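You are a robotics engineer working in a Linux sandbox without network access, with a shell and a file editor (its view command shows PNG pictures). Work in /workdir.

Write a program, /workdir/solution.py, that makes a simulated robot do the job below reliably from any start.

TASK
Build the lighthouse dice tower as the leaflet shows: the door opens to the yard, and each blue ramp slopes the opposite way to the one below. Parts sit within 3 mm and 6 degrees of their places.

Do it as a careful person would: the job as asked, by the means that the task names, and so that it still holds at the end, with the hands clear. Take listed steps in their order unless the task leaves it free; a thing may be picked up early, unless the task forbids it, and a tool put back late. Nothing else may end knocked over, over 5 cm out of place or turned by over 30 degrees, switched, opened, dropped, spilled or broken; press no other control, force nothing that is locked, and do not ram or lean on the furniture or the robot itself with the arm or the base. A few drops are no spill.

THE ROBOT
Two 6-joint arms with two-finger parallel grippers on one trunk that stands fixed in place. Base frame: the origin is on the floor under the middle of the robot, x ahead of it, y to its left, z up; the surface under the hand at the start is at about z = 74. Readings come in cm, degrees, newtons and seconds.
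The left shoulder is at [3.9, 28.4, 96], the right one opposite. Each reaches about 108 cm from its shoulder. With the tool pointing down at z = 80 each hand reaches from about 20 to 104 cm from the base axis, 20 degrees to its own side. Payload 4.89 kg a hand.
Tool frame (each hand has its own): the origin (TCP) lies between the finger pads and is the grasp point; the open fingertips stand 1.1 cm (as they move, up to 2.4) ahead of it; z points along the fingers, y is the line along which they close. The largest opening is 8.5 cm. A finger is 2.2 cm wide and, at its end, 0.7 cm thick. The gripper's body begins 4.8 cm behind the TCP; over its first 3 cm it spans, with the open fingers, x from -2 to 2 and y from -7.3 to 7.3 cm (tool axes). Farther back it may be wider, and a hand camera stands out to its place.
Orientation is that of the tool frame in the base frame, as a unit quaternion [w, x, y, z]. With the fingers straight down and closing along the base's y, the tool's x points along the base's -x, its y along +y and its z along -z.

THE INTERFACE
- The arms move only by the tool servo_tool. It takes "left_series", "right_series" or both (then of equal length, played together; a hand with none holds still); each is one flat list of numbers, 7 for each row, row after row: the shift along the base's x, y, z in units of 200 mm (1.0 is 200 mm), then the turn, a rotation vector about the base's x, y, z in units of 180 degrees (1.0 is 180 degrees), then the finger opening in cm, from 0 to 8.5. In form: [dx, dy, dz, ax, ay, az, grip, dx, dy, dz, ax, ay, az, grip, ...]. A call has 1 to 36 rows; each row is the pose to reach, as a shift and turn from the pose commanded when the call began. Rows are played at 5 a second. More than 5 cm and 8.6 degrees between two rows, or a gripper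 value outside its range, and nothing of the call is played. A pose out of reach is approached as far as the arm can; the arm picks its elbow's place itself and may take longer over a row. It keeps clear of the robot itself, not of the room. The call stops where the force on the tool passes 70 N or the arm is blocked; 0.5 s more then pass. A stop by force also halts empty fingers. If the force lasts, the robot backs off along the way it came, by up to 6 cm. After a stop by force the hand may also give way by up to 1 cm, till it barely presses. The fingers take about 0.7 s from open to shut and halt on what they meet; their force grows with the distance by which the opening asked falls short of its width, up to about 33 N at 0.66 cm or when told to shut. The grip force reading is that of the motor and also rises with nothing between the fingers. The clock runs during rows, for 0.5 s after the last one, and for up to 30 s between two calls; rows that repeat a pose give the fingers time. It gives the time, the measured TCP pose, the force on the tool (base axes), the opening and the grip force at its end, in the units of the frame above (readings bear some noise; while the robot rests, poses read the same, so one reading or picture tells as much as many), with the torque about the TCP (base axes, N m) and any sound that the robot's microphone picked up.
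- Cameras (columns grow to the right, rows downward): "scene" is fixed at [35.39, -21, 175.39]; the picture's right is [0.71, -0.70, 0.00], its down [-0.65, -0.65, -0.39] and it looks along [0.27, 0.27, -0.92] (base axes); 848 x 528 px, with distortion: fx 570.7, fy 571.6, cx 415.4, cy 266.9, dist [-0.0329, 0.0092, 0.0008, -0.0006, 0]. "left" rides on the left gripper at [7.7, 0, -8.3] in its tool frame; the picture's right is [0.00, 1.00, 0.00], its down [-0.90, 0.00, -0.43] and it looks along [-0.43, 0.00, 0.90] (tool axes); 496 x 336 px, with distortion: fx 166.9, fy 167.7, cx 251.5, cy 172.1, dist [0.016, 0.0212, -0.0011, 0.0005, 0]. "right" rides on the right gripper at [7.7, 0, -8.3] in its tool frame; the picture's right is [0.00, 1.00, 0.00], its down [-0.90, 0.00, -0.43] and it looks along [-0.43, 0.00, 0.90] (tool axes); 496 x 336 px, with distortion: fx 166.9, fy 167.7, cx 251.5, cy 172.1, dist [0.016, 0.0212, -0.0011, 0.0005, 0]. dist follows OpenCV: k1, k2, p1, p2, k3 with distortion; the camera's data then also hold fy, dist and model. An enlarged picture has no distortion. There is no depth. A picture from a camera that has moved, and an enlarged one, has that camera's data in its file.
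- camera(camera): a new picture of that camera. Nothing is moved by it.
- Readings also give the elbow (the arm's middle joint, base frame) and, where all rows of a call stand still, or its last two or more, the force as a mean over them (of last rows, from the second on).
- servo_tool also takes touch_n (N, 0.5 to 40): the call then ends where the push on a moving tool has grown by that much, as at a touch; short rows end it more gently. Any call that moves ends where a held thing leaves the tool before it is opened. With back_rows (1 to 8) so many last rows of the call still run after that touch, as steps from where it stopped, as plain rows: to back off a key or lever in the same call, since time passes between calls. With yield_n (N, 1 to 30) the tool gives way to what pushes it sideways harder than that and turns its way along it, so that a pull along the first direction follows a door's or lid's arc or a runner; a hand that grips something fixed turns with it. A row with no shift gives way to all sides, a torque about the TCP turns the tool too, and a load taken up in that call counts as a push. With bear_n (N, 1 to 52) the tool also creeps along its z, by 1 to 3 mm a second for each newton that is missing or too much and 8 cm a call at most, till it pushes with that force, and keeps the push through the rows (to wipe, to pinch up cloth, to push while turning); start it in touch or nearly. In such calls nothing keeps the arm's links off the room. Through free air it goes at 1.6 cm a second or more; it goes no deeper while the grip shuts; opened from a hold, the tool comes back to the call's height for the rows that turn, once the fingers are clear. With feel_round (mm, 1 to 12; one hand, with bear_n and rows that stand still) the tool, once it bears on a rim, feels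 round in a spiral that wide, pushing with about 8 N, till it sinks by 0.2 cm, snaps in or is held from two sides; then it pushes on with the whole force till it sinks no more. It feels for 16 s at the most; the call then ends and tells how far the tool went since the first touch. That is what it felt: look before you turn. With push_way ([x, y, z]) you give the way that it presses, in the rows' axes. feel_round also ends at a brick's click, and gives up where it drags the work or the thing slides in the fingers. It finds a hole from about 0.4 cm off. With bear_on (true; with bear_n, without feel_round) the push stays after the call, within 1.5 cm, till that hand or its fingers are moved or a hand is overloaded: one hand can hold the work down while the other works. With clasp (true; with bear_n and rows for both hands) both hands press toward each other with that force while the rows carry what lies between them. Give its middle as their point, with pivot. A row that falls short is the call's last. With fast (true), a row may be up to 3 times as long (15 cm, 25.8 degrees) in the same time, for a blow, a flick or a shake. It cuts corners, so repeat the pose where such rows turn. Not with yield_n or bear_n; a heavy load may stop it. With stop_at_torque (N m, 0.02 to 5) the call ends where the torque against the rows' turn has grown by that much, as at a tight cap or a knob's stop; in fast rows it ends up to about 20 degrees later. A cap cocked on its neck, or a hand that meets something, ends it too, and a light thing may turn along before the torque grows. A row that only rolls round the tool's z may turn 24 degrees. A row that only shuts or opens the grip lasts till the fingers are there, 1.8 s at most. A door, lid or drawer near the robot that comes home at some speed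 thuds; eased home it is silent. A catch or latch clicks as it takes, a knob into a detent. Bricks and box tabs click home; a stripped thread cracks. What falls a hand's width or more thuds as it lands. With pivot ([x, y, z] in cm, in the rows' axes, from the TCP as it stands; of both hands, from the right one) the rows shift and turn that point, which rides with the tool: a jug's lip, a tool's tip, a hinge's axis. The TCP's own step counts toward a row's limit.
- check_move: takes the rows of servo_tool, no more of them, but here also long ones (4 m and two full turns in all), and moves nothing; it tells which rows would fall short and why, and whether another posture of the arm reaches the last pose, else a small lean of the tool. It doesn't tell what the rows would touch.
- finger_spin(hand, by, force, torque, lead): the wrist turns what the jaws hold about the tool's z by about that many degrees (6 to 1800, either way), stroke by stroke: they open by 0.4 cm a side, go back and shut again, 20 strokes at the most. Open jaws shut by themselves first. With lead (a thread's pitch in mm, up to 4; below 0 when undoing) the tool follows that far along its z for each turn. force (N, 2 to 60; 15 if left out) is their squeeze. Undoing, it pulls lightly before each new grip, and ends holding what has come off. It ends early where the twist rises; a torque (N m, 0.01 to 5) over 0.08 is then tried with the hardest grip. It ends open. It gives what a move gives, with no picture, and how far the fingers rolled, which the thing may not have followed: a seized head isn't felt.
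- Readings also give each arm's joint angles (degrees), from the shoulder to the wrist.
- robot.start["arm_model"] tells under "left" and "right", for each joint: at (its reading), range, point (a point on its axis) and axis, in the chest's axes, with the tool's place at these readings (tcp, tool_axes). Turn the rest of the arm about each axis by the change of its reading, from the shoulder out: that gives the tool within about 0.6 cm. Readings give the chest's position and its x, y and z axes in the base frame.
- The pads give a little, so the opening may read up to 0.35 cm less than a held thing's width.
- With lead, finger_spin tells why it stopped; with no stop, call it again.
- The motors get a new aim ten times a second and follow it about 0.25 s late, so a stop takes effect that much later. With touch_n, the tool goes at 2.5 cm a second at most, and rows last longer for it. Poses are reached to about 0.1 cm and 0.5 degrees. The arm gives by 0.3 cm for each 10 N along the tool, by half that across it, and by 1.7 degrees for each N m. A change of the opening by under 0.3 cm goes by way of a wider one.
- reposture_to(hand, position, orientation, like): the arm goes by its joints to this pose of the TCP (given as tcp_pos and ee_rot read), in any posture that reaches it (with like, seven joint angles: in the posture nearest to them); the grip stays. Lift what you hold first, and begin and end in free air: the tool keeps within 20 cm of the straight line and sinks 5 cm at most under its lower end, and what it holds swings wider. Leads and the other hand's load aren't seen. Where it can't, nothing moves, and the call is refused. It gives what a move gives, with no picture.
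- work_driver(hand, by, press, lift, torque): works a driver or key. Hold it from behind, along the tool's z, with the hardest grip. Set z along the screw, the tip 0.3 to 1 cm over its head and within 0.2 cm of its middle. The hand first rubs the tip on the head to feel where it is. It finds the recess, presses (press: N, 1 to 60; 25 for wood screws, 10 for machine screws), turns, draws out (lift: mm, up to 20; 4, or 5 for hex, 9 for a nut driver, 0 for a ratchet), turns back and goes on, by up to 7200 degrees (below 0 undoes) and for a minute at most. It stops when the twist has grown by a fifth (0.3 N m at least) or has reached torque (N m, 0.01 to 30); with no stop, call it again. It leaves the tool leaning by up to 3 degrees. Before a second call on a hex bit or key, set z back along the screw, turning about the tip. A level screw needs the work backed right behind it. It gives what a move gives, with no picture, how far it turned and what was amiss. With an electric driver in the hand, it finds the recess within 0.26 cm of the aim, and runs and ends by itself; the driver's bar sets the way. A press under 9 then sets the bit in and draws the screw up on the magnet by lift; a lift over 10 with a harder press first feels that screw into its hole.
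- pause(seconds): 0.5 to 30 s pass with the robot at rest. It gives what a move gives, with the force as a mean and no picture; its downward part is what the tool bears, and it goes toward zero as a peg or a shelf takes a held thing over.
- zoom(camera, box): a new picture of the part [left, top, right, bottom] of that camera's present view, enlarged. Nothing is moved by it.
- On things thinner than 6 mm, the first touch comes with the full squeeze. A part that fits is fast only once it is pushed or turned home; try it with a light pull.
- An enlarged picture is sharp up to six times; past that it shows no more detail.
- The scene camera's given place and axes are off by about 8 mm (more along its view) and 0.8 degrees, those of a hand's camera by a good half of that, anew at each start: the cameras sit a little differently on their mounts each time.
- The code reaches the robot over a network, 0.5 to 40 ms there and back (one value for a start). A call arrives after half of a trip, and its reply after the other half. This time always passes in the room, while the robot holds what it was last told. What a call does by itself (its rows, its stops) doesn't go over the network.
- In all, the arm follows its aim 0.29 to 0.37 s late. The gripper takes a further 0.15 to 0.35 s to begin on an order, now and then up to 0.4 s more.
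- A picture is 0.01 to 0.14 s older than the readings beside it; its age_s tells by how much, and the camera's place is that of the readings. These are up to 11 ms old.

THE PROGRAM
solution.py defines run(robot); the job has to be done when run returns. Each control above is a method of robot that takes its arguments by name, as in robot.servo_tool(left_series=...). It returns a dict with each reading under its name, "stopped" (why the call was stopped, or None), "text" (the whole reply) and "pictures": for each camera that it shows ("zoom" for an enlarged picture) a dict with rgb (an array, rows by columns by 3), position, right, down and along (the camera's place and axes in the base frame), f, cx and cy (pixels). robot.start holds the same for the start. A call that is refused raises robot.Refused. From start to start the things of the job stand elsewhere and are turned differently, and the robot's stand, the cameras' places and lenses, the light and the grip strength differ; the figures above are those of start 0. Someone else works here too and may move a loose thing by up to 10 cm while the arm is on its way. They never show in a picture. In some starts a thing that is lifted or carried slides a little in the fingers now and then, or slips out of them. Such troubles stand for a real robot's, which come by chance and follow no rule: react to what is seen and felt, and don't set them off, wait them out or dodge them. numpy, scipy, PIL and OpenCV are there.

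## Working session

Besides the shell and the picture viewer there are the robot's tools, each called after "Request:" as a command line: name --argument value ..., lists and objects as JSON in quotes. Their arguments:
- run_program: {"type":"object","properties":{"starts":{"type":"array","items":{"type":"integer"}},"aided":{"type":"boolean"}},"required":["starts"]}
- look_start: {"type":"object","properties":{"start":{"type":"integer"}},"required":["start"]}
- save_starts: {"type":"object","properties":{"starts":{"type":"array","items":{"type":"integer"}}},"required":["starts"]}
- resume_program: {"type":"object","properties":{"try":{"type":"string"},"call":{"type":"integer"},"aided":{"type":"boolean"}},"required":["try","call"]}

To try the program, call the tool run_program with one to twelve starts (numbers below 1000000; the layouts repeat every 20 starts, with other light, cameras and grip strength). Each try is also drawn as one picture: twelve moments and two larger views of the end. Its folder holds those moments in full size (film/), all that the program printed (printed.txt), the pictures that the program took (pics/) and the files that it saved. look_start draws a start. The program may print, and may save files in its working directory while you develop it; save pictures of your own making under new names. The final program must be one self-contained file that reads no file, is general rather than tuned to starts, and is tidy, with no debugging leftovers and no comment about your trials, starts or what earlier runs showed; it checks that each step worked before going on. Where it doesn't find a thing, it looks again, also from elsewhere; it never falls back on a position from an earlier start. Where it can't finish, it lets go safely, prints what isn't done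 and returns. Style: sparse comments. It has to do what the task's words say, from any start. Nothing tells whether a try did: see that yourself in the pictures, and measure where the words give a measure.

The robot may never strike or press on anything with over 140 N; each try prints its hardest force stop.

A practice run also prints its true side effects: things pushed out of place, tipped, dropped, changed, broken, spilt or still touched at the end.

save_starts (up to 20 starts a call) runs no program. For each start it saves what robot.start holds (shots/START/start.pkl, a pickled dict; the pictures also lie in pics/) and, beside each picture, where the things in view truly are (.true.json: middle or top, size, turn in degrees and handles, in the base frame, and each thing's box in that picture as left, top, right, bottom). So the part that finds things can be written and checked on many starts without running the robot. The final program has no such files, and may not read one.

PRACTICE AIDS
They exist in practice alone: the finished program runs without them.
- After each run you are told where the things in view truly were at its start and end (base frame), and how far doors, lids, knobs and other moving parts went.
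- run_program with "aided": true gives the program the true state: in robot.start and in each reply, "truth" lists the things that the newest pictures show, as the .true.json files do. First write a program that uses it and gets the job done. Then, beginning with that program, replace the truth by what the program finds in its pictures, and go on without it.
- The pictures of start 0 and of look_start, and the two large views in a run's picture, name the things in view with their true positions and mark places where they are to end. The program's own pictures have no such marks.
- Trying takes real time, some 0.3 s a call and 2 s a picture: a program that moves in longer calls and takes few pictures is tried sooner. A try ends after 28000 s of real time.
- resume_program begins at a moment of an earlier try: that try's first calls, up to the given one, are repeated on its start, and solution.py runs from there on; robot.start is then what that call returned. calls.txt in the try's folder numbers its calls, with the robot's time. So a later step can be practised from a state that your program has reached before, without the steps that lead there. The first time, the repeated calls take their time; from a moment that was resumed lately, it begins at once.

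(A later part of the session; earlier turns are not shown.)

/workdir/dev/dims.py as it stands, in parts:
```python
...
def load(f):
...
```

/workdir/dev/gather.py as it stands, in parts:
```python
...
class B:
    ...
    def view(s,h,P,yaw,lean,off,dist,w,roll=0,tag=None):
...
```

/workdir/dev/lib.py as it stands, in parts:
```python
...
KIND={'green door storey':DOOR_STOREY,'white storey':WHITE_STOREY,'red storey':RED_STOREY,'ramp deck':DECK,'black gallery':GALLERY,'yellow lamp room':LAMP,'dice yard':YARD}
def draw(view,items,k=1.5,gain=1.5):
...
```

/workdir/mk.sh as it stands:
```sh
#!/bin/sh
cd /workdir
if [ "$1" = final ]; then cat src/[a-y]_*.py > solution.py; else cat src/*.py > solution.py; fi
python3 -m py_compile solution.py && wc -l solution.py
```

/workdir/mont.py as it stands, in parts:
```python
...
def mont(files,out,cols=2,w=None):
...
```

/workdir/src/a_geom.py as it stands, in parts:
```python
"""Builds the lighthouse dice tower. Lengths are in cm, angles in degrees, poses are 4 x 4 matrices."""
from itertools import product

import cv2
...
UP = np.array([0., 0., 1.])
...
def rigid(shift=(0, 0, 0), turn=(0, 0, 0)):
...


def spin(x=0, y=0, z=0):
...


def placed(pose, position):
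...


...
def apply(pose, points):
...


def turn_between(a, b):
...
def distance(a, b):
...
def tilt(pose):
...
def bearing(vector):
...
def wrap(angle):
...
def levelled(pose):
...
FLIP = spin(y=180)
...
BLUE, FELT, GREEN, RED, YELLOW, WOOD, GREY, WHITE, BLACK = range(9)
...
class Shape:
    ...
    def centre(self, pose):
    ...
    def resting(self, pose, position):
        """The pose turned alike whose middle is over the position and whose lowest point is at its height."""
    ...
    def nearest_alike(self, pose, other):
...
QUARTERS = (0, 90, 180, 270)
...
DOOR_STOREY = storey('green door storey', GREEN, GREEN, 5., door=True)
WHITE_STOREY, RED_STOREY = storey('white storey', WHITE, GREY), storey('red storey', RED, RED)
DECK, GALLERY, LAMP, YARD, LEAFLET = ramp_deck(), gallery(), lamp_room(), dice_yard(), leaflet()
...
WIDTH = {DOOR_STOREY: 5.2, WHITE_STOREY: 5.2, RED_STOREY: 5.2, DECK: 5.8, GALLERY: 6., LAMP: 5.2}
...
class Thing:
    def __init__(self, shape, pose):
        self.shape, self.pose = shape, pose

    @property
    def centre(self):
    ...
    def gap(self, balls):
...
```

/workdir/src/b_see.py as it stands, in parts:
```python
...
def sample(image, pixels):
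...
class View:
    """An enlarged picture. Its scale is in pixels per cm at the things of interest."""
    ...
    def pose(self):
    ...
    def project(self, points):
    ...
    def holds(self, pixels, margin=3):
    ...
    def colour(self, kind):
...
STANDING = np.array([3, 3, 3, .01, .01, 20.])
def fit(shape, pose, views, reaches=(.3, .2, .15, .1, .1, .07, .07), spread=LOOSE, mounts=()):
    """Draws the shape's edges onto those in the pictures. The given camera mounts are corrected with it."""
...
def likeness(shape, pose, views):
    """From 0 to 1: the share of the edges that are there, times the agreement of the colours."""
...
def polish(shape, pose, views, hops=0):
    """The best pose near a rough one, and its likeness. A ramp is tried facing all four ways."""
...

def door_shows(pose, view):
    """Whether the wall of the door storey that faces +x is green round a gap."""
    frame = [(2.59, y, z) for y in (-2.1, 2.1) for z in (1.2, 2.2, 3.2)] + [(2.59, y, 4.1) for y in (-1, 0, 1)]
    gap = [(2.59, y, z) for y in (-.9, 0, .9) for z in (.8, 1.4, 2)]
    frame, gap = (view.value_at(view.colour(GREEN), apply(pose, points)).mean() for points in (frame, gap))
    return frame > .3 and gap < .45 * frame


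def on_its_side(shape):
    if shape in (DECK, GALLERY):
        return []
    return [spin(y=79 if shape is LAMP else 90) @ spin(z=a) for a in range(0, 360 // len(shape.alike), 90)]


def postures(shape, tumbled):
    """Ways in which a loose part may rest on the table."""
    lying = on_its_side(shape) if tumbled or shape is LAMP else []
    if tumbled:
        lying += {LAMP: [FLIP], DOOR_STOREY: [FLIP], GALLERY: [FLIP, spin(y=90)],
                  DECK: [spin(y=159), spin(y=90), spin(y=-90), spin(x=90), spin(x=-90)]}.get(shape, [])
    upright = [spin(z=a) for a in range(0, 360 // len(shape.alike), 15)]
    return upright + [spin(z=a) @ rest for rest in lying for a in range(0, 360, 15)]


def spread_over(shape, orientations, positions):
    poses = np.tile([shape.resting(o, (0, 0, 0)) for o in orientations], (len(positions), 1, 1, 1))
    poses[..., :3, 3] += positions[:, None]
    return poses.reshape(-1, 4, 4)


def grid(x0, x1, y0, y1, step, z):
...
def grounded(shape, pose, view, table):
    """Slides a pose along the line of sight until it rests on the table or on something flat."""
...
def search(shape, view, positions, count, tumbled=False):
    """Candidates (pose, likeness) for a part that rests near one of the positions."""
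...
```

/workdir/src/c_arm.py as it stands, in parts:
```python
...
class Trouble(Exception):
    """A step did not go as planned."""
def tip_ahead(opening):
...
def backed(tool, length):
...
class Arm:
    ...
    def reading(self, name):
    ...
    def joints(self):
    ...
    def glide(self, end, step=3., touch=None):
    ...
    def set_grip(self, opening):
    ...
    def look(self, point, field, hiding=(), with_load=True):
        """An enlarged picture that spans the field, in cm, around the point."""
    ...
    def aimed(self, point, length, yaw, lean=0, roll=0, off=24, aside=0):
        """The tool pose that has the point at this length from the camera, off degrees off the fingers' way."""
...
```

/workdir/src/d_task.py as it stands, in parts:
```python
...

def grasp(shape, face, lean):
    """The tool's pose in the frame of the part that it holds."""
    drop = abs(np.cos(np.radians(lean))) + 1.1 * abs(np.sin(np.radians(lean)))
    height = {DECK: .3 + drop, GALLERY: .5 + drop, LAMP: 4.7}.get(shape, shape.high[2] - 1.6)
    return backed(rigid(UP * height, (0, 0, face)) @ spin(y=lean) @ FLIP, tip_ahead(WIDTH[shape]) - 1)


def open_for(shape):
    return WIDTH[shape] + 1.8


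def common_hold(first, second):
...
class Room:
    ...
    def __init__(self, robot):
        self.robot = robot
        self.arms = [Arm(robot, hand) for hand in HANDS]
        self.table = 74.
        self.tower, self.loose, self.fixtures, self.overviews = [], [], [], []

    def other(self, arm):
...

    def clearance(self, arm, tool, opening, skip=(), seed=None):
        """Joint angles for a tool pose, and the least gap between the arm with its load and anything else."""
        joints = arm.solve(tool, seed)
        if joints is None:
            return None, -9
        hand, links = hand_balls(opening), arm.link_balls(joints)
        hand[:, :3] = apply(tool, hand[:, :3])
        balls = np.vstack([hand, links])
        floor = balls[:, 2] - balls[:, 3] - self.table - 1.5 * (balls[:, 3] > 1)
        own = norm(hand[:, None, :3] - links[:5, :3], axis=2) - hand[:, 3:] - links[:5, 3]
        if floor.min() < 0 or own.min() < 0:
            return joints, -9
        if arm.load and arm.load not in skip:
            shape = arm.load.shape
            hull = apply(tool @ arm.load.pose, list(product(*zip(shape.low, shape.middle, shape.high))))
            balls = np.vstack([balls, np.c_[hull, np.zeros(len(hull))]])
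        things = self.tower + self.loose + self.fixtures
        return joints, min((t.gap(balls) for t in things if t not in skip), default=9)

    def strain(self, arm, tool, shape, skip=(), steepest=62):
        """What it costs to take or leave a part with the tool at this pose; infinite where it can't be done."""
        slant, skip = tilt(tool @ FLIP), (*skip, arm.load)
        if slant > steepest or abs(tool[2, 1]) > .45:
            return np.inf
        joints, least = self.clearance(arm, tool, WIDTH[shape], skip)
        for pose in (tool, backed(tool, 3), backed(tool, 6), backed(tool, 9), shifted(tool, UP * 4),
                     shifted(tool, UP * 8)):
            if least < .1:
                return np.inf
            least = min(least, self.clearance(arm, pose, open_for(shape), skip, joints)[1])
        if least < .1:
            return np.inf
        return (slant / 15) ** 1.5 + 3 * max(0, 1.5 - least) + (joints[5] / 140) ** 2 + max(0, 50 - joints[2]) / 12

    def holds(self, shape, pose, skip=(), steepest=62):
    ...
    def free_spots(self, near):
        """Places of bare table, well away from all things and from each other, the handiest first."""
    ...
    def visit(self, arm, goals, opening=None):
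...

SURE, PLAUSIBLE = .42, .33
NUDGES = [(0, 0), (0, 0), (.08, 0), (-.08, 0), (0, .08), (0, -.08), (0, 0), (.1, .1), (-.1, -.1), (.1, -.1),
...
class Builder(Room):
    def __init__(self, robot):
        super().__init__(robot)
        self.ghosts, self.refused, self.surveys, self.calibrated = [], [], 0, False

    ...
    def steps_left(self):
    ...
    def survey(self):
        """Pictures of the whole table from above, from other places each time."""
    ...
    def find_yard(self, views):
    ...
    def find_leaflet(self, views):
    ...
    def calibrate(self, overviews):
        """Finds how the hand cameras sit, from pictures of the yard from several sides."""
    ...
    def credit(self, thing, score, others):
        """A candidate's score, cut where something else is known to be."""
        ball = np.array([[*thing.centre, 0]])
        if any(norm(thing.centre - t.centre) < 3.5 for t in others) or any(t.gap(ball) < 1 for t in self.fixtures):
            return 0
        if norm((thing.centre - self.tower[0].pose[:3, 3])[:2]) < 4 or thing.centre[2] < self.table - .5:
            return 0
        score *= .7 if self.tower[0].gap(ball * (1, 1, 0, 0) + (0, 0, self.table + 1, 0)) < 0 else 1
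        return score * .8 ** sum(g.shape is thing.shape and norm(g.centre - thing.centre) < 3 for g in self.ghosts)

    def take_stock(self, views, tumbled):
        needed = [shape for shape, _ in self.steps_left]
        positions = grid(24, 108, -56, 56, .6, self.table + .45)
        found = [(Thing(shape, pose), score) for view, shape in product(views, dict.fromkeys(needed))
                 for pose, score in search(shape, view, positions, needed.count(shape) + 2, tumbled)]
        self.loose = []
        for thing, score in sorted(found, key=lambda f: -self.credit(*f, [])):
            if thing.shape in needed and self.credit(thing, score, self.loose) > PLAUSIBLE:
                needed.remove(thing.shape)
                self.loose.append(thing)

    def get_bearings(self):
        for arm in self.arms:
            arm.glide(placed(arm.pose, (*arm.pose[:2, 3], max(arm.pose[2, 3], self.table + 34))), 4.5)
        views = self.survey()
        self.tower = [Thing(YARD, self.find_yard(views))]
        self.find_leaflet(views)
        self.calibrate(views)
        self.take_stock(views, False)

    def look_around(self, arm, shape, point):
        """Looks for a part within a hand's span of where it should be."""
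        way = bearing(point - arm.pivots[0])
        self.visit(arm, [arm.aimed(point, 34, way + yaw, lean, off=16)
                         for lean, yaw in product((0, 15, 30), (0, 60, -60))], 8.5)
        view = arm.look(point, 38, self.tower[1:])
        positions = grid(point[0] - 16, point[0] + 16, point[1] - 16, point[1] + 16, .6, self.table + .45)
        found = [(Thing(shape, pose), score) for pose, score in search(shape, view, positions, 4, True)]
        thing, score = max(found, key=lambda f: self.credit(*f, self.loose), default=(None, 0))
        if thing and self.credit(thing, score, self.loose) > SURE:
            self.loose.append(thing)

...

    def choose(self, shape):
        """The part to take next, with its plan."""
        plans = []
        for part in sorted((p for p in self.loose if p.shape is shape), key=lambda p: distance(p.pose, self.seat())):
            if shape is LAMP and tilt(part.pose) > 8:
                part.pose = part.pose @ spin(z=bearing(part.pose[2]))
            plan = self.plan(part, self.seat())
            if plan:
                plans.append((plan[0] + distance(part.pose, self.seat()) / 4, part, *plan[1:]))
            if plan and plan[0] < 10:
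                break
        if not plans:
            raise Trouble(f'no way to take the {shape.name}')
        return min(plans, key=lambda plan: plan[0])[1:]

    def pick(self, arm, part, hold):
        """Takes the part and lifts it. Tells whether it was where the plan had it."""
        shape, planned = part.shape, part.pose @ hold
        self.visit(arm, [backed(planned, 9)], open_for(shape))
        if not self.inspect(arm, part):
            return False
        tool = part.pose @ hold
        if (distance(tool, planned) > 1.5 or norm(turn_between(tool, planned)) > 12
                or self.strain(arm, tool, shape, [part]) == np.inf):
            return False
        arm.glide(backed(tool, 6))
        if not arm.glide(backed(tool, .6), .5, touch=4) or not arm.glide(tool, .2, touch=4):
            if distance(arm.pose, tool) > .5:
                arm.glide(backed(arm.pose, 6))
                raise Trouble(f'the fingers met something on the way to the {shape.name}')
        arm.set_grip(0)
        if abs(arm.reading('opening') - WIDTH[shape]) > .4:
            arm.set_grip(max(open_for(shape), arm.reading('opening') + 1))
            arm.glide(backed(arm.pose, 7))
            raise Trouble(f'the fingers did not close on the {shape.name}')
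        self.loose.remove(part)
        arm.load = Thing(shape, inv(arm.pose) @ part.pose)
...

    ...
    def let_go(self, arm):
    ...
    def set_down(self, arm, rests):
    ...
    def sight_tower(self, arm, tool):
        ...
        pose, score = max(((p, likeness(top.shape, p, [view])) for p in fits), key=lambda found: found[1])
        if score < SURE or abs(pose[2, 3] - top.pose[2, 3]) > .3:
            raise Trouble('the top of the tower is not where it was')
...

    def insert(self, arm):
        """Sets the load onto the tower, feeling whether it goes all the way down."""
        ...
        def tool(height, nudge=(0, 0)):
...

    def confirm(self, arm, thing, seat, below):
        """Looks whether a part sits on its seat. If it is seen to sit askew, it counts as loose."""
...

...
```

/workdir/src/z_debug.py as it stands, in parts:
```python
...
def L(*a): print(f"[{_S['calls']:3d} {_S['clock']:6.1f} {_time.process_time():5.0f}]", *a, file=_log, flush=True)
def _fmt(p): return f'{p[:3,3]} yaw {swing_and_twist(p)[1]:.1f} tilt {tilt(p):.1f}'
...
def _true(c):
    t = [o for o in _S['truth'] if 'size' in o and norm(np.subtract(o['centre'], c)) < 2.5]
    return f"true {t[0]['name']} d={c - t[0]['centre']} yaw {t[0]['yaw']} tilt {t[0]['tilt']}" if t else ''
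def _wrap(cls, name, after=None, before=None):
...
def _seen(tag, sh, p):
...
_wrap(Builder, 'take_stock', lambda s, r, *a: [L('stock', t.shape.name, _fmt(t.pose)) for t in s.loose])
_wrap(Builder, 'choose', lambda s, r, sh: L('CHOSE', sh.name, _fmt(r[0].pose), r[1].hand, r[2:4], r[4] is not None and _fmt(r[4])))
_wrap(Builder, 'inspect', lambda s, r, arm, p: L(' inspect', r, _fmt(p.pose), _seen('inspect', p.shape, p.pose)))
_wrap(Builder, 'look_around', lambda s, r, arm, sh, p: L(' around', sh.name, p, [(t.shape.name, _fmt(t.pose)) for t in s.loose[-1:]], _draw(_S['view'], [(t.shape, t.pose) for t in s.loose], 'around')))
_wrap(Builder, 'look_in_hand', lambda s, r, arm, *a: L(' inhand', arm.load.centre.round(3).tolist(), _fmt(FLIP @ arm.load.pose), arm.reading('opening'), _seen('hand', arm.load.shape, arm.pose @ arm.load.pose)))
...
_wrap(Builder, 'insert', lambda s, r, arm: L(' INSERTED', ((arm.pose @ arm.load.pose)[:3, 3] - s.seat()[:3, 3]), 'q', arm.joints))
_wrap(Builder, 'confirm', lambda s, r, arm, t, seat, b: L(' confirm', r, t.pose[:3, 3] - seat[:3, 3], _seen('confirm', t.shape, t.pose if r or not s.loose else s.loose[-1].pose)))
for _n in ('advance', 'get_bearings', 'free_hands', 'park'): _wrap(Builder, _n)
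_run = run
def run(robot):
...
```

```bash
cd /workdir; python3 - <<'E'
import sys; sys.path.insert(0,'/workdir/dev')
from lib import *
ims=[]
for s,ns in ((102,(72,66,190,42)),(101,(44,83))):
    for n,tag,name,p,pic,depth,mount,bl in pickle.load(open(f'/workdir/runs/011_start{s}/views.pkl','rb')):
        if n not in ns: continue
        v=View(pic,depth,mount,bl); im=draw(v,[],1)
        g=cv2.resize(v.colour(GREEN),im.shape[1::-1]); ims+= [im,np.dstack([(g*255).astype(np.uint8)]*3)]
        print(pic['rgb'].shape,v.scale)
mont(ims,'/tmp/m.png',4,400)
E
```

```text
(331, 496, 3) 30.489394305847455
(331, 496, 3) 30.41874123081421
(331, 496, 3) 30.232046281939944
(331, 496, 3) 30.272207174499133
(331, 496, 3) 30.378655282794426
(331, 496, 3) 30.282448762841472
```

View /tmp/m.png

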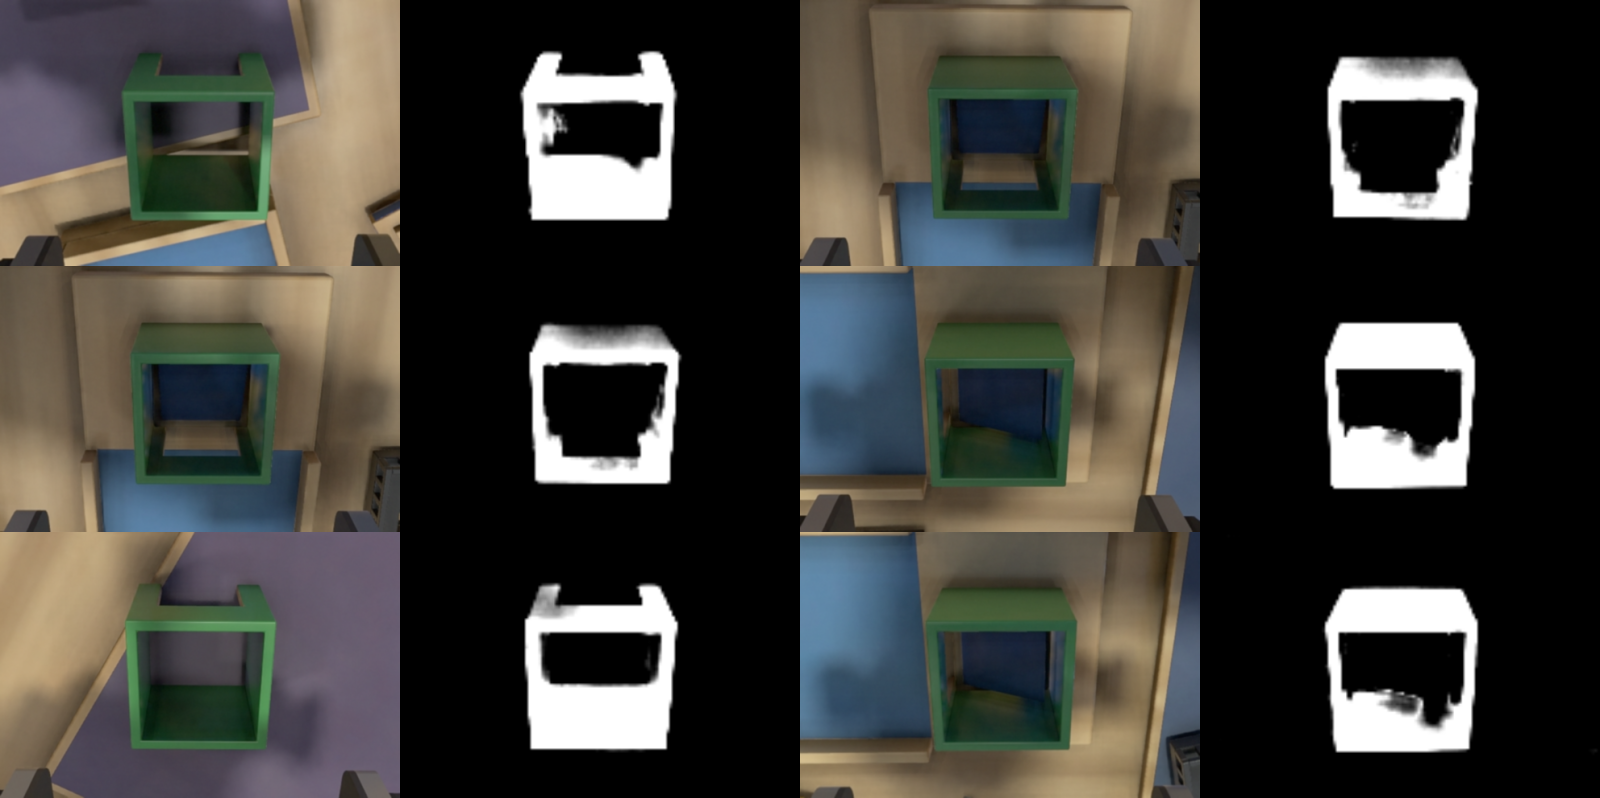

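```bash
cd /workdir; python3 - <<'E'
s=open('src/b_see.py').read()
a=s.index('def door_shows'); b=s.index('def on_its_side')
s=s[:a]+'''def doorway(pose, view):
    """By how much both jambs are greener than the gap, if the door of the storey faces +x."""
    points = [(2.59, side * y, z) for side in (-1, 1) for y in (2.05, 1.1) for z in np.linspace(.8, 2.8, 9)]
    logs = np.log(sample(view.image, view.project(apply(pose, points))[None])[0] + 4)
    green = (logs @ (-.5, 1, -.5)).reshape(2, 2, -1)
    return np.median(green[:, 0] - green[:, 1], axis=1).min()


'''+s[b:]
open('src/b_see.py','w').write(s)
E
python3 - <<'E'
import sys; sys.path.insert(0,'/workdir/dev')
from lib import *
yes,no=[],[]
for s in (101,102):
    for n,tag,name,p,pic,depth,mount,bl in pickle.load(open(f'/workdir/runs/011_start{s}/views.pkl','rb')):
        if 'green' not in name: continue
        v=View(pic,depth,mount,bl); out=[]
        for a in QUARTERS:
            q=p@spin(z=a); eye=apply(inv(q),v.pose[:3,3])
            if eye[0]>5: (yes if min(abs(wrap(bearing(q[:,0])-t)) for t in (-90,-105,121))<8 else no).append(round(float(doorway(q,v)),2))
print(sorted(yes),sorted(no))
E
```

```text
[0.23, 0.23, 0.24, 0.24, 0.25, 0.26, 0.26, 0.28, 0.28, 0.31, 0.37, 0.38, 0.38, 0.39, 0.39, 0.46, 0.46, 0.48, 0.48, 0.55, 0.55, 0.57, 0.57, 0.59, 0.59, 0.6, 0.61, 0.62, 0.64, 0.65, 0.69, 0.71, 0.75] [-0.03, -0.03, -0.03, -0.03, -0.03, -0.03, -0.02, -0.02, -0.01, -0.01, -0.01, -0.01, -0.01, -0.01, -0.01, -0.0, 0.0]
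```

```bash
cd /workdir; python3 - <<'E'
def sub(f,a,b):
    s=open(f).read(); assert s.count(a)==1,(f,a,s.count(a)); open(f,'w').write(s.replace(a,b))
def between(f,a,b,new):
    s=open(f).read(); i=s.index(a); j=s.index(b,i) if b else len(s); open(f,'w').write(s[:i]+new+s[j:])
g,b,c,d='src/a_geom.py','src/b_see.py','src/c_arm.py','src/d_task.py'
sub(b,"np.linspace(.8, 2.8, 9)","np.linspace(.7, 1.7, 7)")
between(b,'def on_its_side','def spread_over','''def on_its_side(shape):
    return [spin(y=79 if shape is LAMP else 90) @ spin(z=a) for a in range(0, 360 // len(shape.alike), 90)]


def postures(shape, tumbled):
    """Ways in which a loose part may rest on the table."""
    lying = on_its_side(shape) if tumbled or shape is LAMP else []
    if tumbled and shape not in (WHITE_STOREY, RED_STOREY):
        lying.append(spin(y=159) if shape is DECK else FLIP)
    upright = [spin(z=a) for a in range(0, 360 // len(shape.alike), 15)]
    return upright + [spin(z=a) @ rest for rest in lying for a in range(0, 360, 15)]


''')
sub(g,"""        self.shape, self.pose = shape, pose

""","""        self.shape, self.pose, self.door_sought = shape, pose, False

""")
between(d,'def grasp(','def open_for','''def grasp(shape, face, lean):
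    """The tool's pose in the frame of the part that it holds."""
    drop = abs(np.cos(np.radians(lean))) + 1.1 * abs(np.sin(np.radians(lean)))
    if shape in (DECK, GALLERY):
        height = (.3 + drop if abs(lean) <= 90 else 1.8 - drop) + .2 * (shape is GALLERY)
    else:
        height = 4.7 if shape is LAMP else shape.high[2] - 1.6
    return backed(rigid(UP * height, (0, 0, face)) @ spin(y=lean) @ FLIP, tip_ahead(WIDTH[shape]) - 1)


''')
sub(d,"""        self.tower, self.loose, self.fixtures, self.overviews = [], [], [], []
""","""        self.tower, self.loose, self.fixtures, self.overviews, self.failed = [], [], [], [], []
""")
sub(d,"""    def clearance(self,""","""    def arm_for(self, point):
        return self.arms[int(point[1] < 0)]

    def clearance(self,""")
sub(d,"""        return (slant / 15) ** 1.5 + 3 * max(0, 1.5 - least) + (joints[5] / 140) ** 2 + max(0, 50 - joints[2]) / 12
""","""        failures = sum(distance(tool, bad) < 2 and abs(tool[:3, 1] @ bad[:3, 1]) > .9 for bad in self.failed)
        awkward = (slant / 15) ** 1.5 + (joints[5] / 140) ** 2 + max(0, 50 - joints[2]) / 12
        return awkward + 3 * max(0, 1.5 - least) + 12 * failures
""")
sub(d,"self.ghosts, self.refused, self.surveys, self.calibrated = [], [], 0, False","self.ghosts, self.surveys, self.calibrated, self.lost_at = [], 0, False, None")
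sub(d,"""        score *= .7 if self.tower[0].gap(ball * (1, 1, 0, 0) + (0, 0, self.table + 1, 0)) < 0 else 1
""","""        if thing.shape is DECK and self.tower[0].gap(np.array([[*thing.centre[:2], self.table + 1, 0]])) < 0:
            score *= .7
""")
between(d,'    def take_stock','    def get_bearings','''    def candidates(self, shape, view, positions, count, tumbled):
        return [(Thing(shape, grounded(shape, pose, view, self.table)), score)
                for pose, score in search(shape, view, positions, count, tumbled)]

    def take_stock(self, views, tumbled, known=()):
        needed = [shape for shape, _ in self.steps_left]
        positions = grid(24, 108, -56, 56, .6, self.table + .45)
        found = [candidate for view, shape in product(views, dict.fromkeys(needed))
                 for candidate in self.candidates(shape, view, positions, needed.count(shape) + 2, tumbled)]
        self.loose = list(known)
        for thing, score in sorted(found, key=lambda f: -self.credit(*f, [])):
            have = sum(part.shape is thing.shape for part in self.loose)
            if have < needed.count(thing.shape) and self.credit(thing, score, self.loose) > PLAUSIBLE:
                self.loose.append(thing)

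''')
sub(d,"""        self.calibrate(views)
        self.take_stock(views, False)
""","""        self.calibrate(views)
        self.find_leaflet(views)
        self.take_stock(views, False)
""")
between(d,'    def look_around','    def choose','''    def look_around(self, shape, point):
        """Looks for a part within a hand's span of where it should be."""
        arm = self.arm_for(point)
        way = bearing(point - arm.pivots[0])
        self.visit(arm, [arm.aimed(point, length, way + yaw, lean, off=16)
                         for length, lean, yaw in product((34, 42), (0, 15, 30), (0, 60, -60))], 8.5)
        view = arm.look(point, 38, self.tower[1:])
        positions = grid(point[0] - 16, point[0] + 16, point[1] - 16, point[1] + 16, .6, self.table + .45)
        thing, score = max(self.candidates(shape, view, positions, 4, True),
                           key=lambda found: self.credit(*found, self.loose), default=(None, 0))
        if thing and self.credit(thing, score, self.loose) > SURE:
            self.loose.append(thing)

    def inspect(self, arm, part):
        """A close look at a loose part. Tells whether it is still about where it was."""
        pose, score = polish(part.shape, part.pose, [arm.look(part.centre, 11)], 14)
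        if score < SURE:
            self.loose.remove(part)
            self.ghosts.append(part)
            self.look_around(part.shape, part.centre)
            return False
        part.pose = part.shape.nearest_alike(pose, part.pose)
        return True

    def find_door(self, arm, part):
        """Looks at the walls of the standing door storey in turn, and sets its pose by the one with the door."""
        upend = rigid(UP * part.shape.high, (180, 0, 0))
        standing = part.pose if tilt(part.pose) < 90 else part.pose @ upend
        part.door_sought, guesses = True, []
        for pose in (standing @ spin(z=quarter) for quarter in (0, 180, 90, 270)):
            wall, way = apply(pose, (2.6, 0, 2)), bearing(-pose[:3, 0])
            try:
                self.visit(arm, [arm.aimed(wall, length, way + yaw, off=off)
                                 for length, off, yaw in product((20, 26, 33), (42, 32), (0, 20, -20))], 8.5)
            except Trouble:
                guesses.append((DOORWAY / 2, pose))
                continue
            view = arm.look(part.centre, 11)
            pose, score = polish(part.shape, pose, [view], 4)
            if score < PLAUSIBLE:
                part.door_sought = False
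                return
            guesses += [(doorway(guess, view), guess) for guess in (pose, pose @ upend)]
            if max(gap for gap, _ in guesses) > DOORWAY:
                break
        part.pose = max(guesses, key=lambda guess: guess[0])[1]

''')
sub(d,"SURE, PLAUSIBLE = .42, .33","SURE, PLAUSIBLE, DOORWAY = .42, .33, .11")
sub(d,"""                arm.glide(backed(arm.pose, 6))
                raise""","""                self.failed.append(tool)
                arm.glide(backed(arm.pose, 6))
                raise""")
sub(d,"""            arm.set_grip(max(open_for(shape), arm.reading('opening') + 1))
""","""            self.failed.append(tool)
            arm.set_grip(max(open_for(shape), arm.reading('opening') + 1))
""")
sub(d,"if score < SURE or abs(pose[2, 3] - top.pose[2, 3]) > .3:","if score < PLAUSIBLE or abs(pose[2, 3] - top.pose[2, 3]) > .3:")
between(d,'    def confirm',None,'''    def check_top(self, arm):
        """Tells whether the top part is there at all. If it is missing or askew, it no longer counts as built."""
        top = self.tower[-1]
        view = arm.look(top.centre, 11, self.tower[-2:-1])
        pose = fit(top.shape, top.pose, [view])
        pose, score = max((pose, likeness(top.shape, pose, [view])), polish(top.shape, top.pose, [view], 6),
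                          key=lambda found: found[1])
        there = score > SURE and pose[2, 3] > top.pose[2, 3] - .6
        if there:
            top.pose = pose
            if top.shape is DOOR_STOREY:
                self.find_door(arm, top)
        self.tower.pop()
        seat = self.seat()
        pose = top.shape.nearest_alike(top.pose, seat)
        if there and (abs(pose - seat)[:3, 3] < (.4, .4, .24)).all() and norm(turn_between(pose, seat)) < 4:
            self.tower.append(Thing(top.shape, placed(levelled(pose), (*pose[:2, 3], seat[2, 3]))))
        elif there:
            self.loose.append(top)
        return there

    def review(self):
        """Finds the yard, what still stands on it and the loose parts anew."""
        views, levels = self.survey(), len(self.tower)
        yard = levelled(fit(YARD, self.find_yard(views), views, spread=STANDING))
        self.tower = [Thing(YARD, placed(yard, (*yard[:2, 3], self.table)))]
        self.loose = [part for part in self.loose if norm((part.centre - yard[:3, 3])[:2]) > 4]
        elsewhere, arm = len(self.loose), self.arm_for(yard[:3, 3])
        while self.steps_left and len(self.tower) <= levels:
            self.tower.append(Thing(self.steps_left[0][0], self.seat()))
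        while len(self.tower) > 1:
            self.visit(arm, [arm.aimed(self.tower[-1].centre, length, yaw, off=24)
                             for length, yaw in product((19, 24, 30), (0, 40, -40))], 8.5)
            if self.check_top(arm):
                break
        self.take_stock(views, True, self.loose[elsewhere:])

    def advance(self):
        """Brings the next part onto the tower, or one move nearer to it."""
        shape = self.steps_left[0][0]
        if self.lost_at is not None and all(part.shape is not shape for part in self.loose):
            self.look_around(shape, self.lost_at)
        parts = [part for part in self.loose if part.shape is shape]
        if not parts:
            raise Trouble(f'the {shape.name} is not in sight')
        if shape is DOOR_STOREY and not parts[0].door_sought and abs(parts[0].pose[2, 2]) > .9:
            self.find_door(self.arm_for(parts[0].centre), parts[0])
        part, arm, face, lean, stopover = self.choose(parts)
        if not self.pick(arm, part, grasp(shape, face, lean)):
            return
        if stopover is not None:
            return self.set_down(arm, [stopover])
        self.insert(arm)
        self.tower.append(self.let_go(arm))
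        if not self.check_top(arm):
            raise Trouble(f'the {shape.name} is not on the tower')

    def free_hands(self):
        for arm in self.arms:
            if arm.load and arm.reading('opening') < WIDTH[arm.load.shape] - .8:
                self.lost_at, arm.load = np.r_[arm.pose[:2, 3], self.table + 2], None
                arm.set_grip(open_for(DECK))
            if arm.load:
                held = arm.pose @ arm.load.pose
                turns = [spin(z=a) for a in range(0, 360, 45)] if tilt(held) < 40 else [held]
                self.set_down(arm, [arm.load.shape.resting(turn, spot)
                                    for spot in self.free_spots(held[:3, 3]) for turn in turns])

    def work(self):
        fault, troubles, in_doubt = None, 0, False
        for _ in range(90):
            if not self.steps_left and not in_doubt or troubles > 14:
                break
            try:
                self.free_hands()
                if not self.calibrated:
                    self.get_bearings()
                elif in_doubt:
                    self.review()
                else:
                    self.advance()
                in_doubt = False
            except (Trouble, self.robot.Refused) as trouble:
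                fault, troubles, in_doubt = trouble, troubles + 1, True
        for step in (self.free_hands, *(partial(self.park, arm) for arm in self.arms)):
            with suppress(Trouble, self.robot.Refused):
                step()
        if self.steps_left or in_doubt:
            print(f'Not done: {fault}. Still to be set on:', ', '.join(shape.name for shape, _ in self.steps_left))


def run(robot):
    Builder(robot).work()
''')
between(d,'    def choose','    def pick','''    def choose(self, parts):
        """The one of these like parts to take next, with its plan."""
        plans = []
        for part in sorted(parts, key=lambda p: distance(p.pose, self.seat())):
            if part.shape is LAMP and tilt(part.pose) > 8:
                part.pose = part.pose @ spin(z=bearing(part.pose[2]))
            plan = self.plan(part, self.seat())
            if plan:
                plans.append((plan[0] + distance(part.pose, self.seat()) / 4, part, *plan[1:]))
            if plan and plan[0] < 10:
                break
        if not plans:
            raise Trouble(f'no way to take the {parts[0].shape.name}')
        return min(plans, key=lambda plan: plan[0])[1:]

''')
sub(g,"from itertools import product\n","from contextlib import suppress\nfrom functools import partial\nfrom itertools import product\n")
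z='src/z_debug.py'
sub(z,"L('CHOSE', sh.name,","L('CHOSE', sh[0].shape.name,")
sub(z,"lambda s, r, arm, sh, p: L(' around'","lambda s, r, sh, p: L(' around'")
between(z,"_wrap(Builder, 'confirm'","_run = run","""_wrap(Builder, 'check_top', lambda s, r, arm: L(' confirm', r, 'levels', len(s.tower) - 1, _fmt(_S['t'].pose), _S['t'].shape is not DOOR_STOREY and _seen('confirm', _S['t'].shape, _S['t'].pose)), lambda s, a: _S.update(t=s.tower[-1]))
_wrap(Builder, 'find_door', lambda s, r, arm, p: L(' door', _fmt(p.pose), doorway(p.pose, _S['view']).round(2), _seen('door', p.shape, p.pose)))
_wrap(Builder, 'review', lambda s, r: L('REVIEWED', len(s.tower) - 1, _fmt(s.tower[0].pose)))
_wrap(Builder, 'set_down', lambda s, r, *a: L('SET DOWN', _fmt(s.loose[-1].pose)))
for _n in ('advance', 'get_bearings', 'free_hands', 'park'): _wrap(Builder, _n)
""")
sub(z,"""    t = [o for o in _S['truth'] if 'size' in o and norm(np.subtract(o['centre'], c)) < 2.5]
    return f"true {t[0]['name']} d=""","""    t = sorted([o for o in _S['truth'] if 'size' in o and norm(np.subtract(o['centre'], c)) < 2.5], key=lambda o: norm(c - o['centre']))
    return f"d=""")
E
./mk.sh
cat > dev/t8.py <<'E'
# planner coverage with true poses
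from lib import *
import json
class Fake:
    Refused=RuntimeError
    def __init__(s,n): s.start=pickle.load(open(f'/workdir/shots/{n}/start.pkl','rb'))
def truth(n):
    out={}
    for f in glob.glob(f'/workdir/shots/{n}/pics/*.true.json'):
        d=json.load(open(f)); d=d if isinstance(d,list) else d.get('things',d)
        for o in d:
            if 'centre' in o: out[o['name'],tuple(o['centre'])]=o
    return list(out.values())
if __name__=='__main__':
  for n in range(20):
    t=truth(n); print(n,[(o['name'][:5],o['tilt']) for o in t if o['name'] in KIND and o['tilt']],sum(o['name'] in KIND for o in t))
E
cd dev; python3 t8.py
```

```text
1369 solution.py
0 [('white', 11), ('yello', 79)] 10
1 [] 10
2 [('ramp ', 12)] 10
3 [('white', 11)] 10
4 [('ramp ', 20), ('black', 14)] 10
5 [] 10
6 [('ramp ', 10), ('white', 11), ('yello', 79)] 10
7 [('ramp ', 13)] 10
8 [] 10
9 [('red s', 9), ('black', 4)] 10
10 [('green', 10)] 10
11 [('white', 13), ('white', 11), ('black', 13)] 10
12 [('green', 9)] 10
13 [] 10
14 [('green', 8), ('white', 17)] 10
15 [] 10
16 [('white', 17)] 10
17 [('black', 15)] 10
18 [] 10
19 [('ramp ', 13)] 10
```

Request:
run_program --starts '[100,101,103,104,105,106]' --aided true

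```text
start 100: the program ran to its end; ended at 659 s after 337 calls; force stops 0; side effects: none; picture: runs/012_start100/film.png
truly, at the start (base frame, cm): green door storey middle [79.4, 14.4, 76.5], turned 92.0 degrees; ramp deck middle [50.9, -2.0, 75.6], turned -101.0 degrees; white storey middle [79.4, -0.2, 76.0], turned -97.0 degrees; ramp deck middle [49.6, -20.9, 75.6], turned -50.0 degrees; red storey middle [66.3, 38.9, 76.9], turned -153.0 degrees; ramp deck middle [67.0, -27.2, 76.5], turned -79.0 degrees; white storey middle [56.5, -11.3, 76.6], turned 21.0 degrees; black gallery middle [79.2, 26.6, 76.2], turned 141.0 degrees; yellow lamp room middle [84.7, -25.5, 76.3], turned -80.0 degrees; purple parts board middle [69.3, -19.0, 74.4], turned -90.0 degrees; yellow t-shirt middle [75.6, -43.4, 77.6]; blue parts board middle [69.3, 33.0, 74.4], turned -90.0 degrees; dice yard middle [66.8, 7.0, 75.9], turned -90.0 degrees; blue wash tub middle [74.8, -43.8, 76.2], turned 90.0 degrees
truly, at the end (base frame, cm): green door storey middle [66.8, 12.5, 77.9], turned -90.0 degrees; ramp deck middle [66.7, 12.5, 81.5], turned 90.0 degrees; white storey middle [66.7, 12.4, 83.2], turned -90.0 degrees; ramp deck middle [66.7, 12.4, 86.3], turned -90.0 degrees; red storey middle [66.6, 12.5, 87.9], turned 180.0 degrees; ramp deck middle [66.6, 12.5, 91.1], turned 90.0 degrees; white storey middle [66.6, 12.5, 92.7], turned 0.0 degrees; black gallery middle [66.6, 12.5, 95.5], turned 180.0 degrees; yellow lamp room middle [66.6, 12.4, 97.6], turned -46.0 degrees; red t-shirt middle [74.0, 57.4, 77.6]

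start 101: the program ran to its end; ended at 517 s after 306 calls; force stops 0; side effects: none; picture: runs/012_start101/film.png
truly, at the start (base frame, cm): green door storey middle [51.4, -15.9, 77.4], turned 121.0 degrees; ramp deck middle [75.3, 38.6, 75.6], turned -178.0 degrees; white storey middle [69.5, 17.0, 76.0], turned 75.0 degrees; ramp deck middle [43.3, -8.1, 75.6], turned -3.0 degrees; red storey middle [49.5, 34.1, 76.9], turned -86.0 degrees; ramp deck middle [75.2, -15.7, 75.6], turned -104.0 degrees; white storey middle [64.8, -3.0, 76.9], turned -84.0 degrees; black gallery middle [64.2, 29.4, 76.2], turned 14.0 degrees; yellow lamp room middle [67.7, 6.3, 76.6], turned -152.0 degrees; purple parts board middle [59.3, -14.0, 74.4], turned -90.0 degrees; blue parts board middle [59.3, 38.0, 74.4], turned -90.0 degrees; dice yard middle [56.8, 12.0, 75.9], turned -90.0 degrees; yellow t-shirt middle [65.6, -38.4, 77.6]; blue wash tub middle [64.8, -38.8, 76.2], turned 90.0 degrees; red t-shirt middle [64.0, 62.4, 77.6]; lighthouse leaflet middle [84.3, 12.0, 87.3], turned -90.0 degrees
truly, at the end (base frame, cm): green door storey middle [56.9, 17.5, 77.9], turned -90.0 degrees; ramp deck middle [56.9, 17.5, 81.5], turned 90.0 degrees; white storey middle [56.8, 17.5, 83.2], turned 0.0 degrees; ramp deck middle [56.8, 17.6, 86.3], turned -90.0 degrees; red storey middle [56.8, 17.6, 87.9], turned -90.0 degrees; ramp deck middle [56.8, 17.6, 91.1], turned 90.0 degrees; white storey middle [56.8, 17.6, 92.7], turned -90.0 degrees; black gallery middle [56.8, 17.5, 95.5], turned 0.0 degrees; yellow lamp room middle [56.9, 17.5, 97.6], turned -131.0 degrees; red t-shirt middle [64.0, 62.4, 77.6]; blue parts board middle [59.3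, 38.0, 74.4], turned -90.0 degrees; yellow t-shirt middle [65.6, -38.4, 77.6]; blue wash tub middle [64.8, -38.8, 76.2], turned 90.0 degrees; white wash tub middle [64.8, 62.8, 76.2], turned 90.0 degrees

start 103: the program ran to its end; ended at 447 s after 251 calls; force stops 0; side effects: none; picture: runs/012_start103/film.png
truly, at the start (base frame, cm): green door storey middle [53.0, 9.1, 76.5], turned 162.0 degrees; ramp deck middle [52.9, -6.3, 75.6], turned 12.0 degrees; white storey middle [76.8, 34.9, 76.9], turned 125.0 degrees; ramp deck middle [50.3, -22.5, 75.6], turned 42.0 degrees; red storey middle [59.9, 28.6, 76.9], turned 73.0 degrees; ramp deck middle [62.3, -31.1, 76.5], turned -35.0 degrees; white storey middle [83.4, -24.8, 76.5], turned 13.0 degrees; black gallery middle [70.1, 23.9, 76.2], turned 105.0 degrees; yellow lamp room middle [80.1, 6.8, 76.6], turned -130.0 degrees; blue parts board middle [66.8, 27.4, 74.4], turned -88.0 degrees; purple parts board middle [69.4, -23.4, 74.4], turned -93.0 degrees; red t-shirt middle [74.0, 52.4, 77.6]; white wash tub middle [74.8, 52.8, 76.2], turned 90.0 degrees; dice yard middle [66.8, 2.0, 75.9], turned -90.0 degrees; yellow t-shirt middle [75.6, -48.4, 77.6]; blue wash tub middle [74.8, -48.8, 76.2], turned 90.0 degrees
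truly, at the end (base frame, cm): green door storey middle [66.8, 7.4, 77.9], turned -90.0 degrees; ramp deck middle [66.8, 7.4, 81.5], turned 90.0 degrees; white storey middle [66.8, 7.4, 83.2], turned 90.0 degrees; ramp deck middle [66.7, 7.4, 86.3], turned -90.0 degrees; red storey middle [66.7, 7.4, 87.9], turned 90.0 degrees; ramp deck middle [66.7, 7.4, 91.1], turned 90.0 degrees; white storey middle [66.7, 7.4, 92.7], turned 0.0 degrees; black gallery middle [66.7, 7.4, 95.5], turned 90.0 degrees; yellow lamp room middle [66.7, 7.4, 97.6], turned -58.0 degrees; red t-shirt middle [74.0, 52.4, 77.6]

start 104: the program ran to its end; ended at 403 s after 227 calls; force stops 1, the hardest at 73 N; side effects: tower white1 is still touched; picture: runs/012_start104/film.png
truly, at the start (base frame, cm): green door storey middle [53.8, -13.9, 77.4], turned -109.0 degrees; ramp deck middle [73.1, 3.0, 75.6], turned 158.0 degrees; white storey middle [70.3, 19.8, 76.9], turned 177.0 degrees; ramp deck middle [60.8, -22.3, 76.5], turned 110.0 degrees; red storey middle [62.2, 27.3, 76.9], turned 104.0 degrees; ramp deck middle [75.9, -29.9, 76.4], turned -110.0 degrees; white storey middle [54.2, -30.2, 76.9], turned -3.0 degrees; black gallery middle [77.6, 36.1, 75.8], turned -80.0 degrees; yellow lamp room middle [72.0, -16.3, 77.5], turned -56.0 degrees; yellow t-shirt middle [70.6, -48.4, 77.6]; purple parts board middle [64.3, -24.0, 74.4], turned -90.0 degrees; blue wash tub middle [69.8, -48.8, 76.2], turned 90.0 degrees; blue parts board middle [64.3, 28.0, 74.4], turned -90.0 degrees; dice yard middle [61.8, 2.0, 75.9], turned -90.0 degrees; red t-shirt middle [69.0, 52.4, 77.6]; white wash tub middle [69.8, 52.8, 76.2], turned 90.0 degrees
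truly, at the end (base frame, cm): green door storey middle [61.3, 7.5, 78.1], turned -90.0 degrees; ramp deck middle [60.9, 7.6, 81.8], turned 89.0 degrees; white storey middle [60.7, 7.5, 83.4], turned 179.0 degrees; ramp deck middle [60.4, 7.6, 86.5], turned -91.0 degrees; red storey middle [60.2, 7.6, 88.2], turned 89.0 degrees; ramp deck middle [59.8, 7.6, 91.3], turned 89.0 degrees; white storey middle [46.1, -49.9, 108.9], turned 1.0 degrees; black gallery middle [77.6, 36.1, 75.8], turned -80.0 degrees; yellow lamp room middle [72.0, -16.3, 77.5], turned -56.0 degrees; red t-shirt middle [69.0, 52.4, 77.6]; yellow t-shirt middle [70.6, -48.4, 77.6]; white wash tub middle [69.8, 52.8, 76.2], turned 90.0 degrees; blue wash tub middle [69.8, -48.8, 76.2], turned 90.0 degrees
Not done: no clear way for the right arm. Still to be set on: white storey, black gallery, lamp room

start 105: the program ran to its end; ended at 775 s after 369 calls; force stops 0; side effects: none; picture: runs/012_start105/film.png
truly, at the start (base frame, cm): green door storey middle [43.7, 6.3, 76.5], turned 113.0 degrees; ramp deck middle [43.2, 24.0, 75.6], turned -12.0 degrees; white storey middle [60.9, 47.1, 76.9], turned 88.0 degrees; ramp deck middle [47.0, -13.8, 76.5], turned 153.0 degrees; red storey middle [57.3, 37.5, 76.9], turned -105.0 degrees; ramp deck middle [67.1, -19.6, 76.5], turned 136.0 degrees; white storey middle [56.8, -12.8, 76.9], turned 149.0 degrees; black gallery middle [69.3, 36.1, 76.2], turned 65.0 degrees; yellow lamp room middle [69.0, 6.1, 76.6], turned 175.0 degrees; red t-shirt middle [64.0, 62.4, 77.6]; blue parts board middle [59.3, 38.0, 74.4], turned -90.0 degrees; white wash tub middle [64.8, 62.8, 76.2], turned 90.0 degrees; purple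 parts board middle [56.3, -13.8, 74.4], turned -90.0 degrees; dice yard middle [56.8, 12.0, 75.9], turned -90.0 degrees; lighthouse leaflet middle [87.1, 16.6, 87.3], turned -90.0 degrees; yellow t-shirt middle [65.6, -38.4, 77.6]
truly, at the end (base frame, cm): green door storey middle [56.8, 17.5, 77.9], turned -90.0 degrees; ramp deck middle [56.8, 17.5, 81.5], turned 90.0 degrees; white storey middle [56.7, 17.4, 92.7], turned 0.0 degrees; ramp deck middle [56.7, 17.4, 86.3], turned -90.0 degrees; red storey middle [56.7, 17.4, 87.9], turned -90.0 degrees; ramp deck middle [56.6, 17.4, 91.1], turned 90.0 degrees; white storey middle [56.7, 17.4, 83.2], turned 180.0 degrees; black gallery middle [56.7, 17.4, 95.5], turned 0.0 degrees; yellow lamp room middle [56.7, 17.4, 97.6], turned -156.0 degrees; red t-shirt middle [64.1, 62.4, 77.6]; blue parts board middle [59.3, 38.0, 74.4], turned -90.0 degrees; yellow t-shirt middle [65.6, -38.4, 77.6]; blue wash tub middle [64.8, -38.8, 76.2], turned 90.0 degrees; white wash tub middle [64.8, 62.8, 76.2], turned 90.0 degrees

start 106: the program ran to its end; ended at 1294 s after 493 calls; force stops 0; side effects: none; picture: runs/012_start106/film.png
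truly, at the start (base frame, cm): green door storey middle [59.3, -12.6, 77.4], turned 168.0 degrees; ramp deck middle [77.9, 34.1, 76.1], turned -22.0 degrees; white storey middle [51.4, 34.6, 76.5], turned 9.0 degrees; ramp deck middle [46.3, -10.3, 75.6], turned 27.0 degrees; red storey middle [61.5, 32.7, 76.9], turned 143.0 degrees; ramp deck middle [62.8, -29.7, 76.5], turned 131.0 degrees; white storey middle [44.3, -30.4, 76.0], turned 164.0 degrees; black gallery middle [73.4, 1.4, 75.3], turned -143.0 degrees; yellow lamp room middle [78.7, -33.2, 76.3], turned 93.0 degrees; blue parts board middle [64.3, 28.0, 74.4], turned -90.0 degrees; red t-shirt middle [69.0, 52.4, 77.6]; purple parts board middle [64.3, -24.0, 74.4], turned -90.0 degrees; white wash tub middle [69.8, 52.8, 76.2], turned 90.0 degrees; yellow t-shirt middle [70.6, -48.4, 77.6]; lighthouse leaflet middle [91.4, 1.9, 87.3], turned -92.0 degrees; blue wash tub middle [69.8, -48.8, 76.2], turned 90.0 degrees
truly, at the end (base frame, cm): green door storey middle [36.0, 0.0, 76.5], turned -135.0 degrees; ramp deck middle [77.9, 34.1, 76.1], turned -22.0 degrees; white storey middle [51.4, 34.6, 76.5], turned 9.0 degrees; ramp deck middle [46.3, -10.3, 75.6], turned 27.0 degrees; red storey middle [61.5, 32.7, 76.9], turned 143.0 degrees; ramp deck middle [62.8, -29.7, 76.5], turned 131.0 degrees; white storey middle [44.3, -30.4, 76.0], turned 164.0 degrees; black gallery middle [73.4, 1.4, 75.3], turned -143.0 degrees; yellow lamp room middle [78.7, -33.2, 76.3], turned 93.0 degrees; red t-shirt middle [69.0, 52.4, 77.6]; yellow t-shirt middle [70.6, -48.4, 77.6]; blue wash tub middle [69.8, -48.8, 76.2], turned 90.0 degrees; white wash tub middle [69.8, 52.8, 76.2], turned 90.0 degrees
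Not done: the green door storey is not in sight. Still to be set on: green door storey, ramp deck, white storey, ramp deck, red storey, ramp deck, white storey, black gallery, lamp room
```

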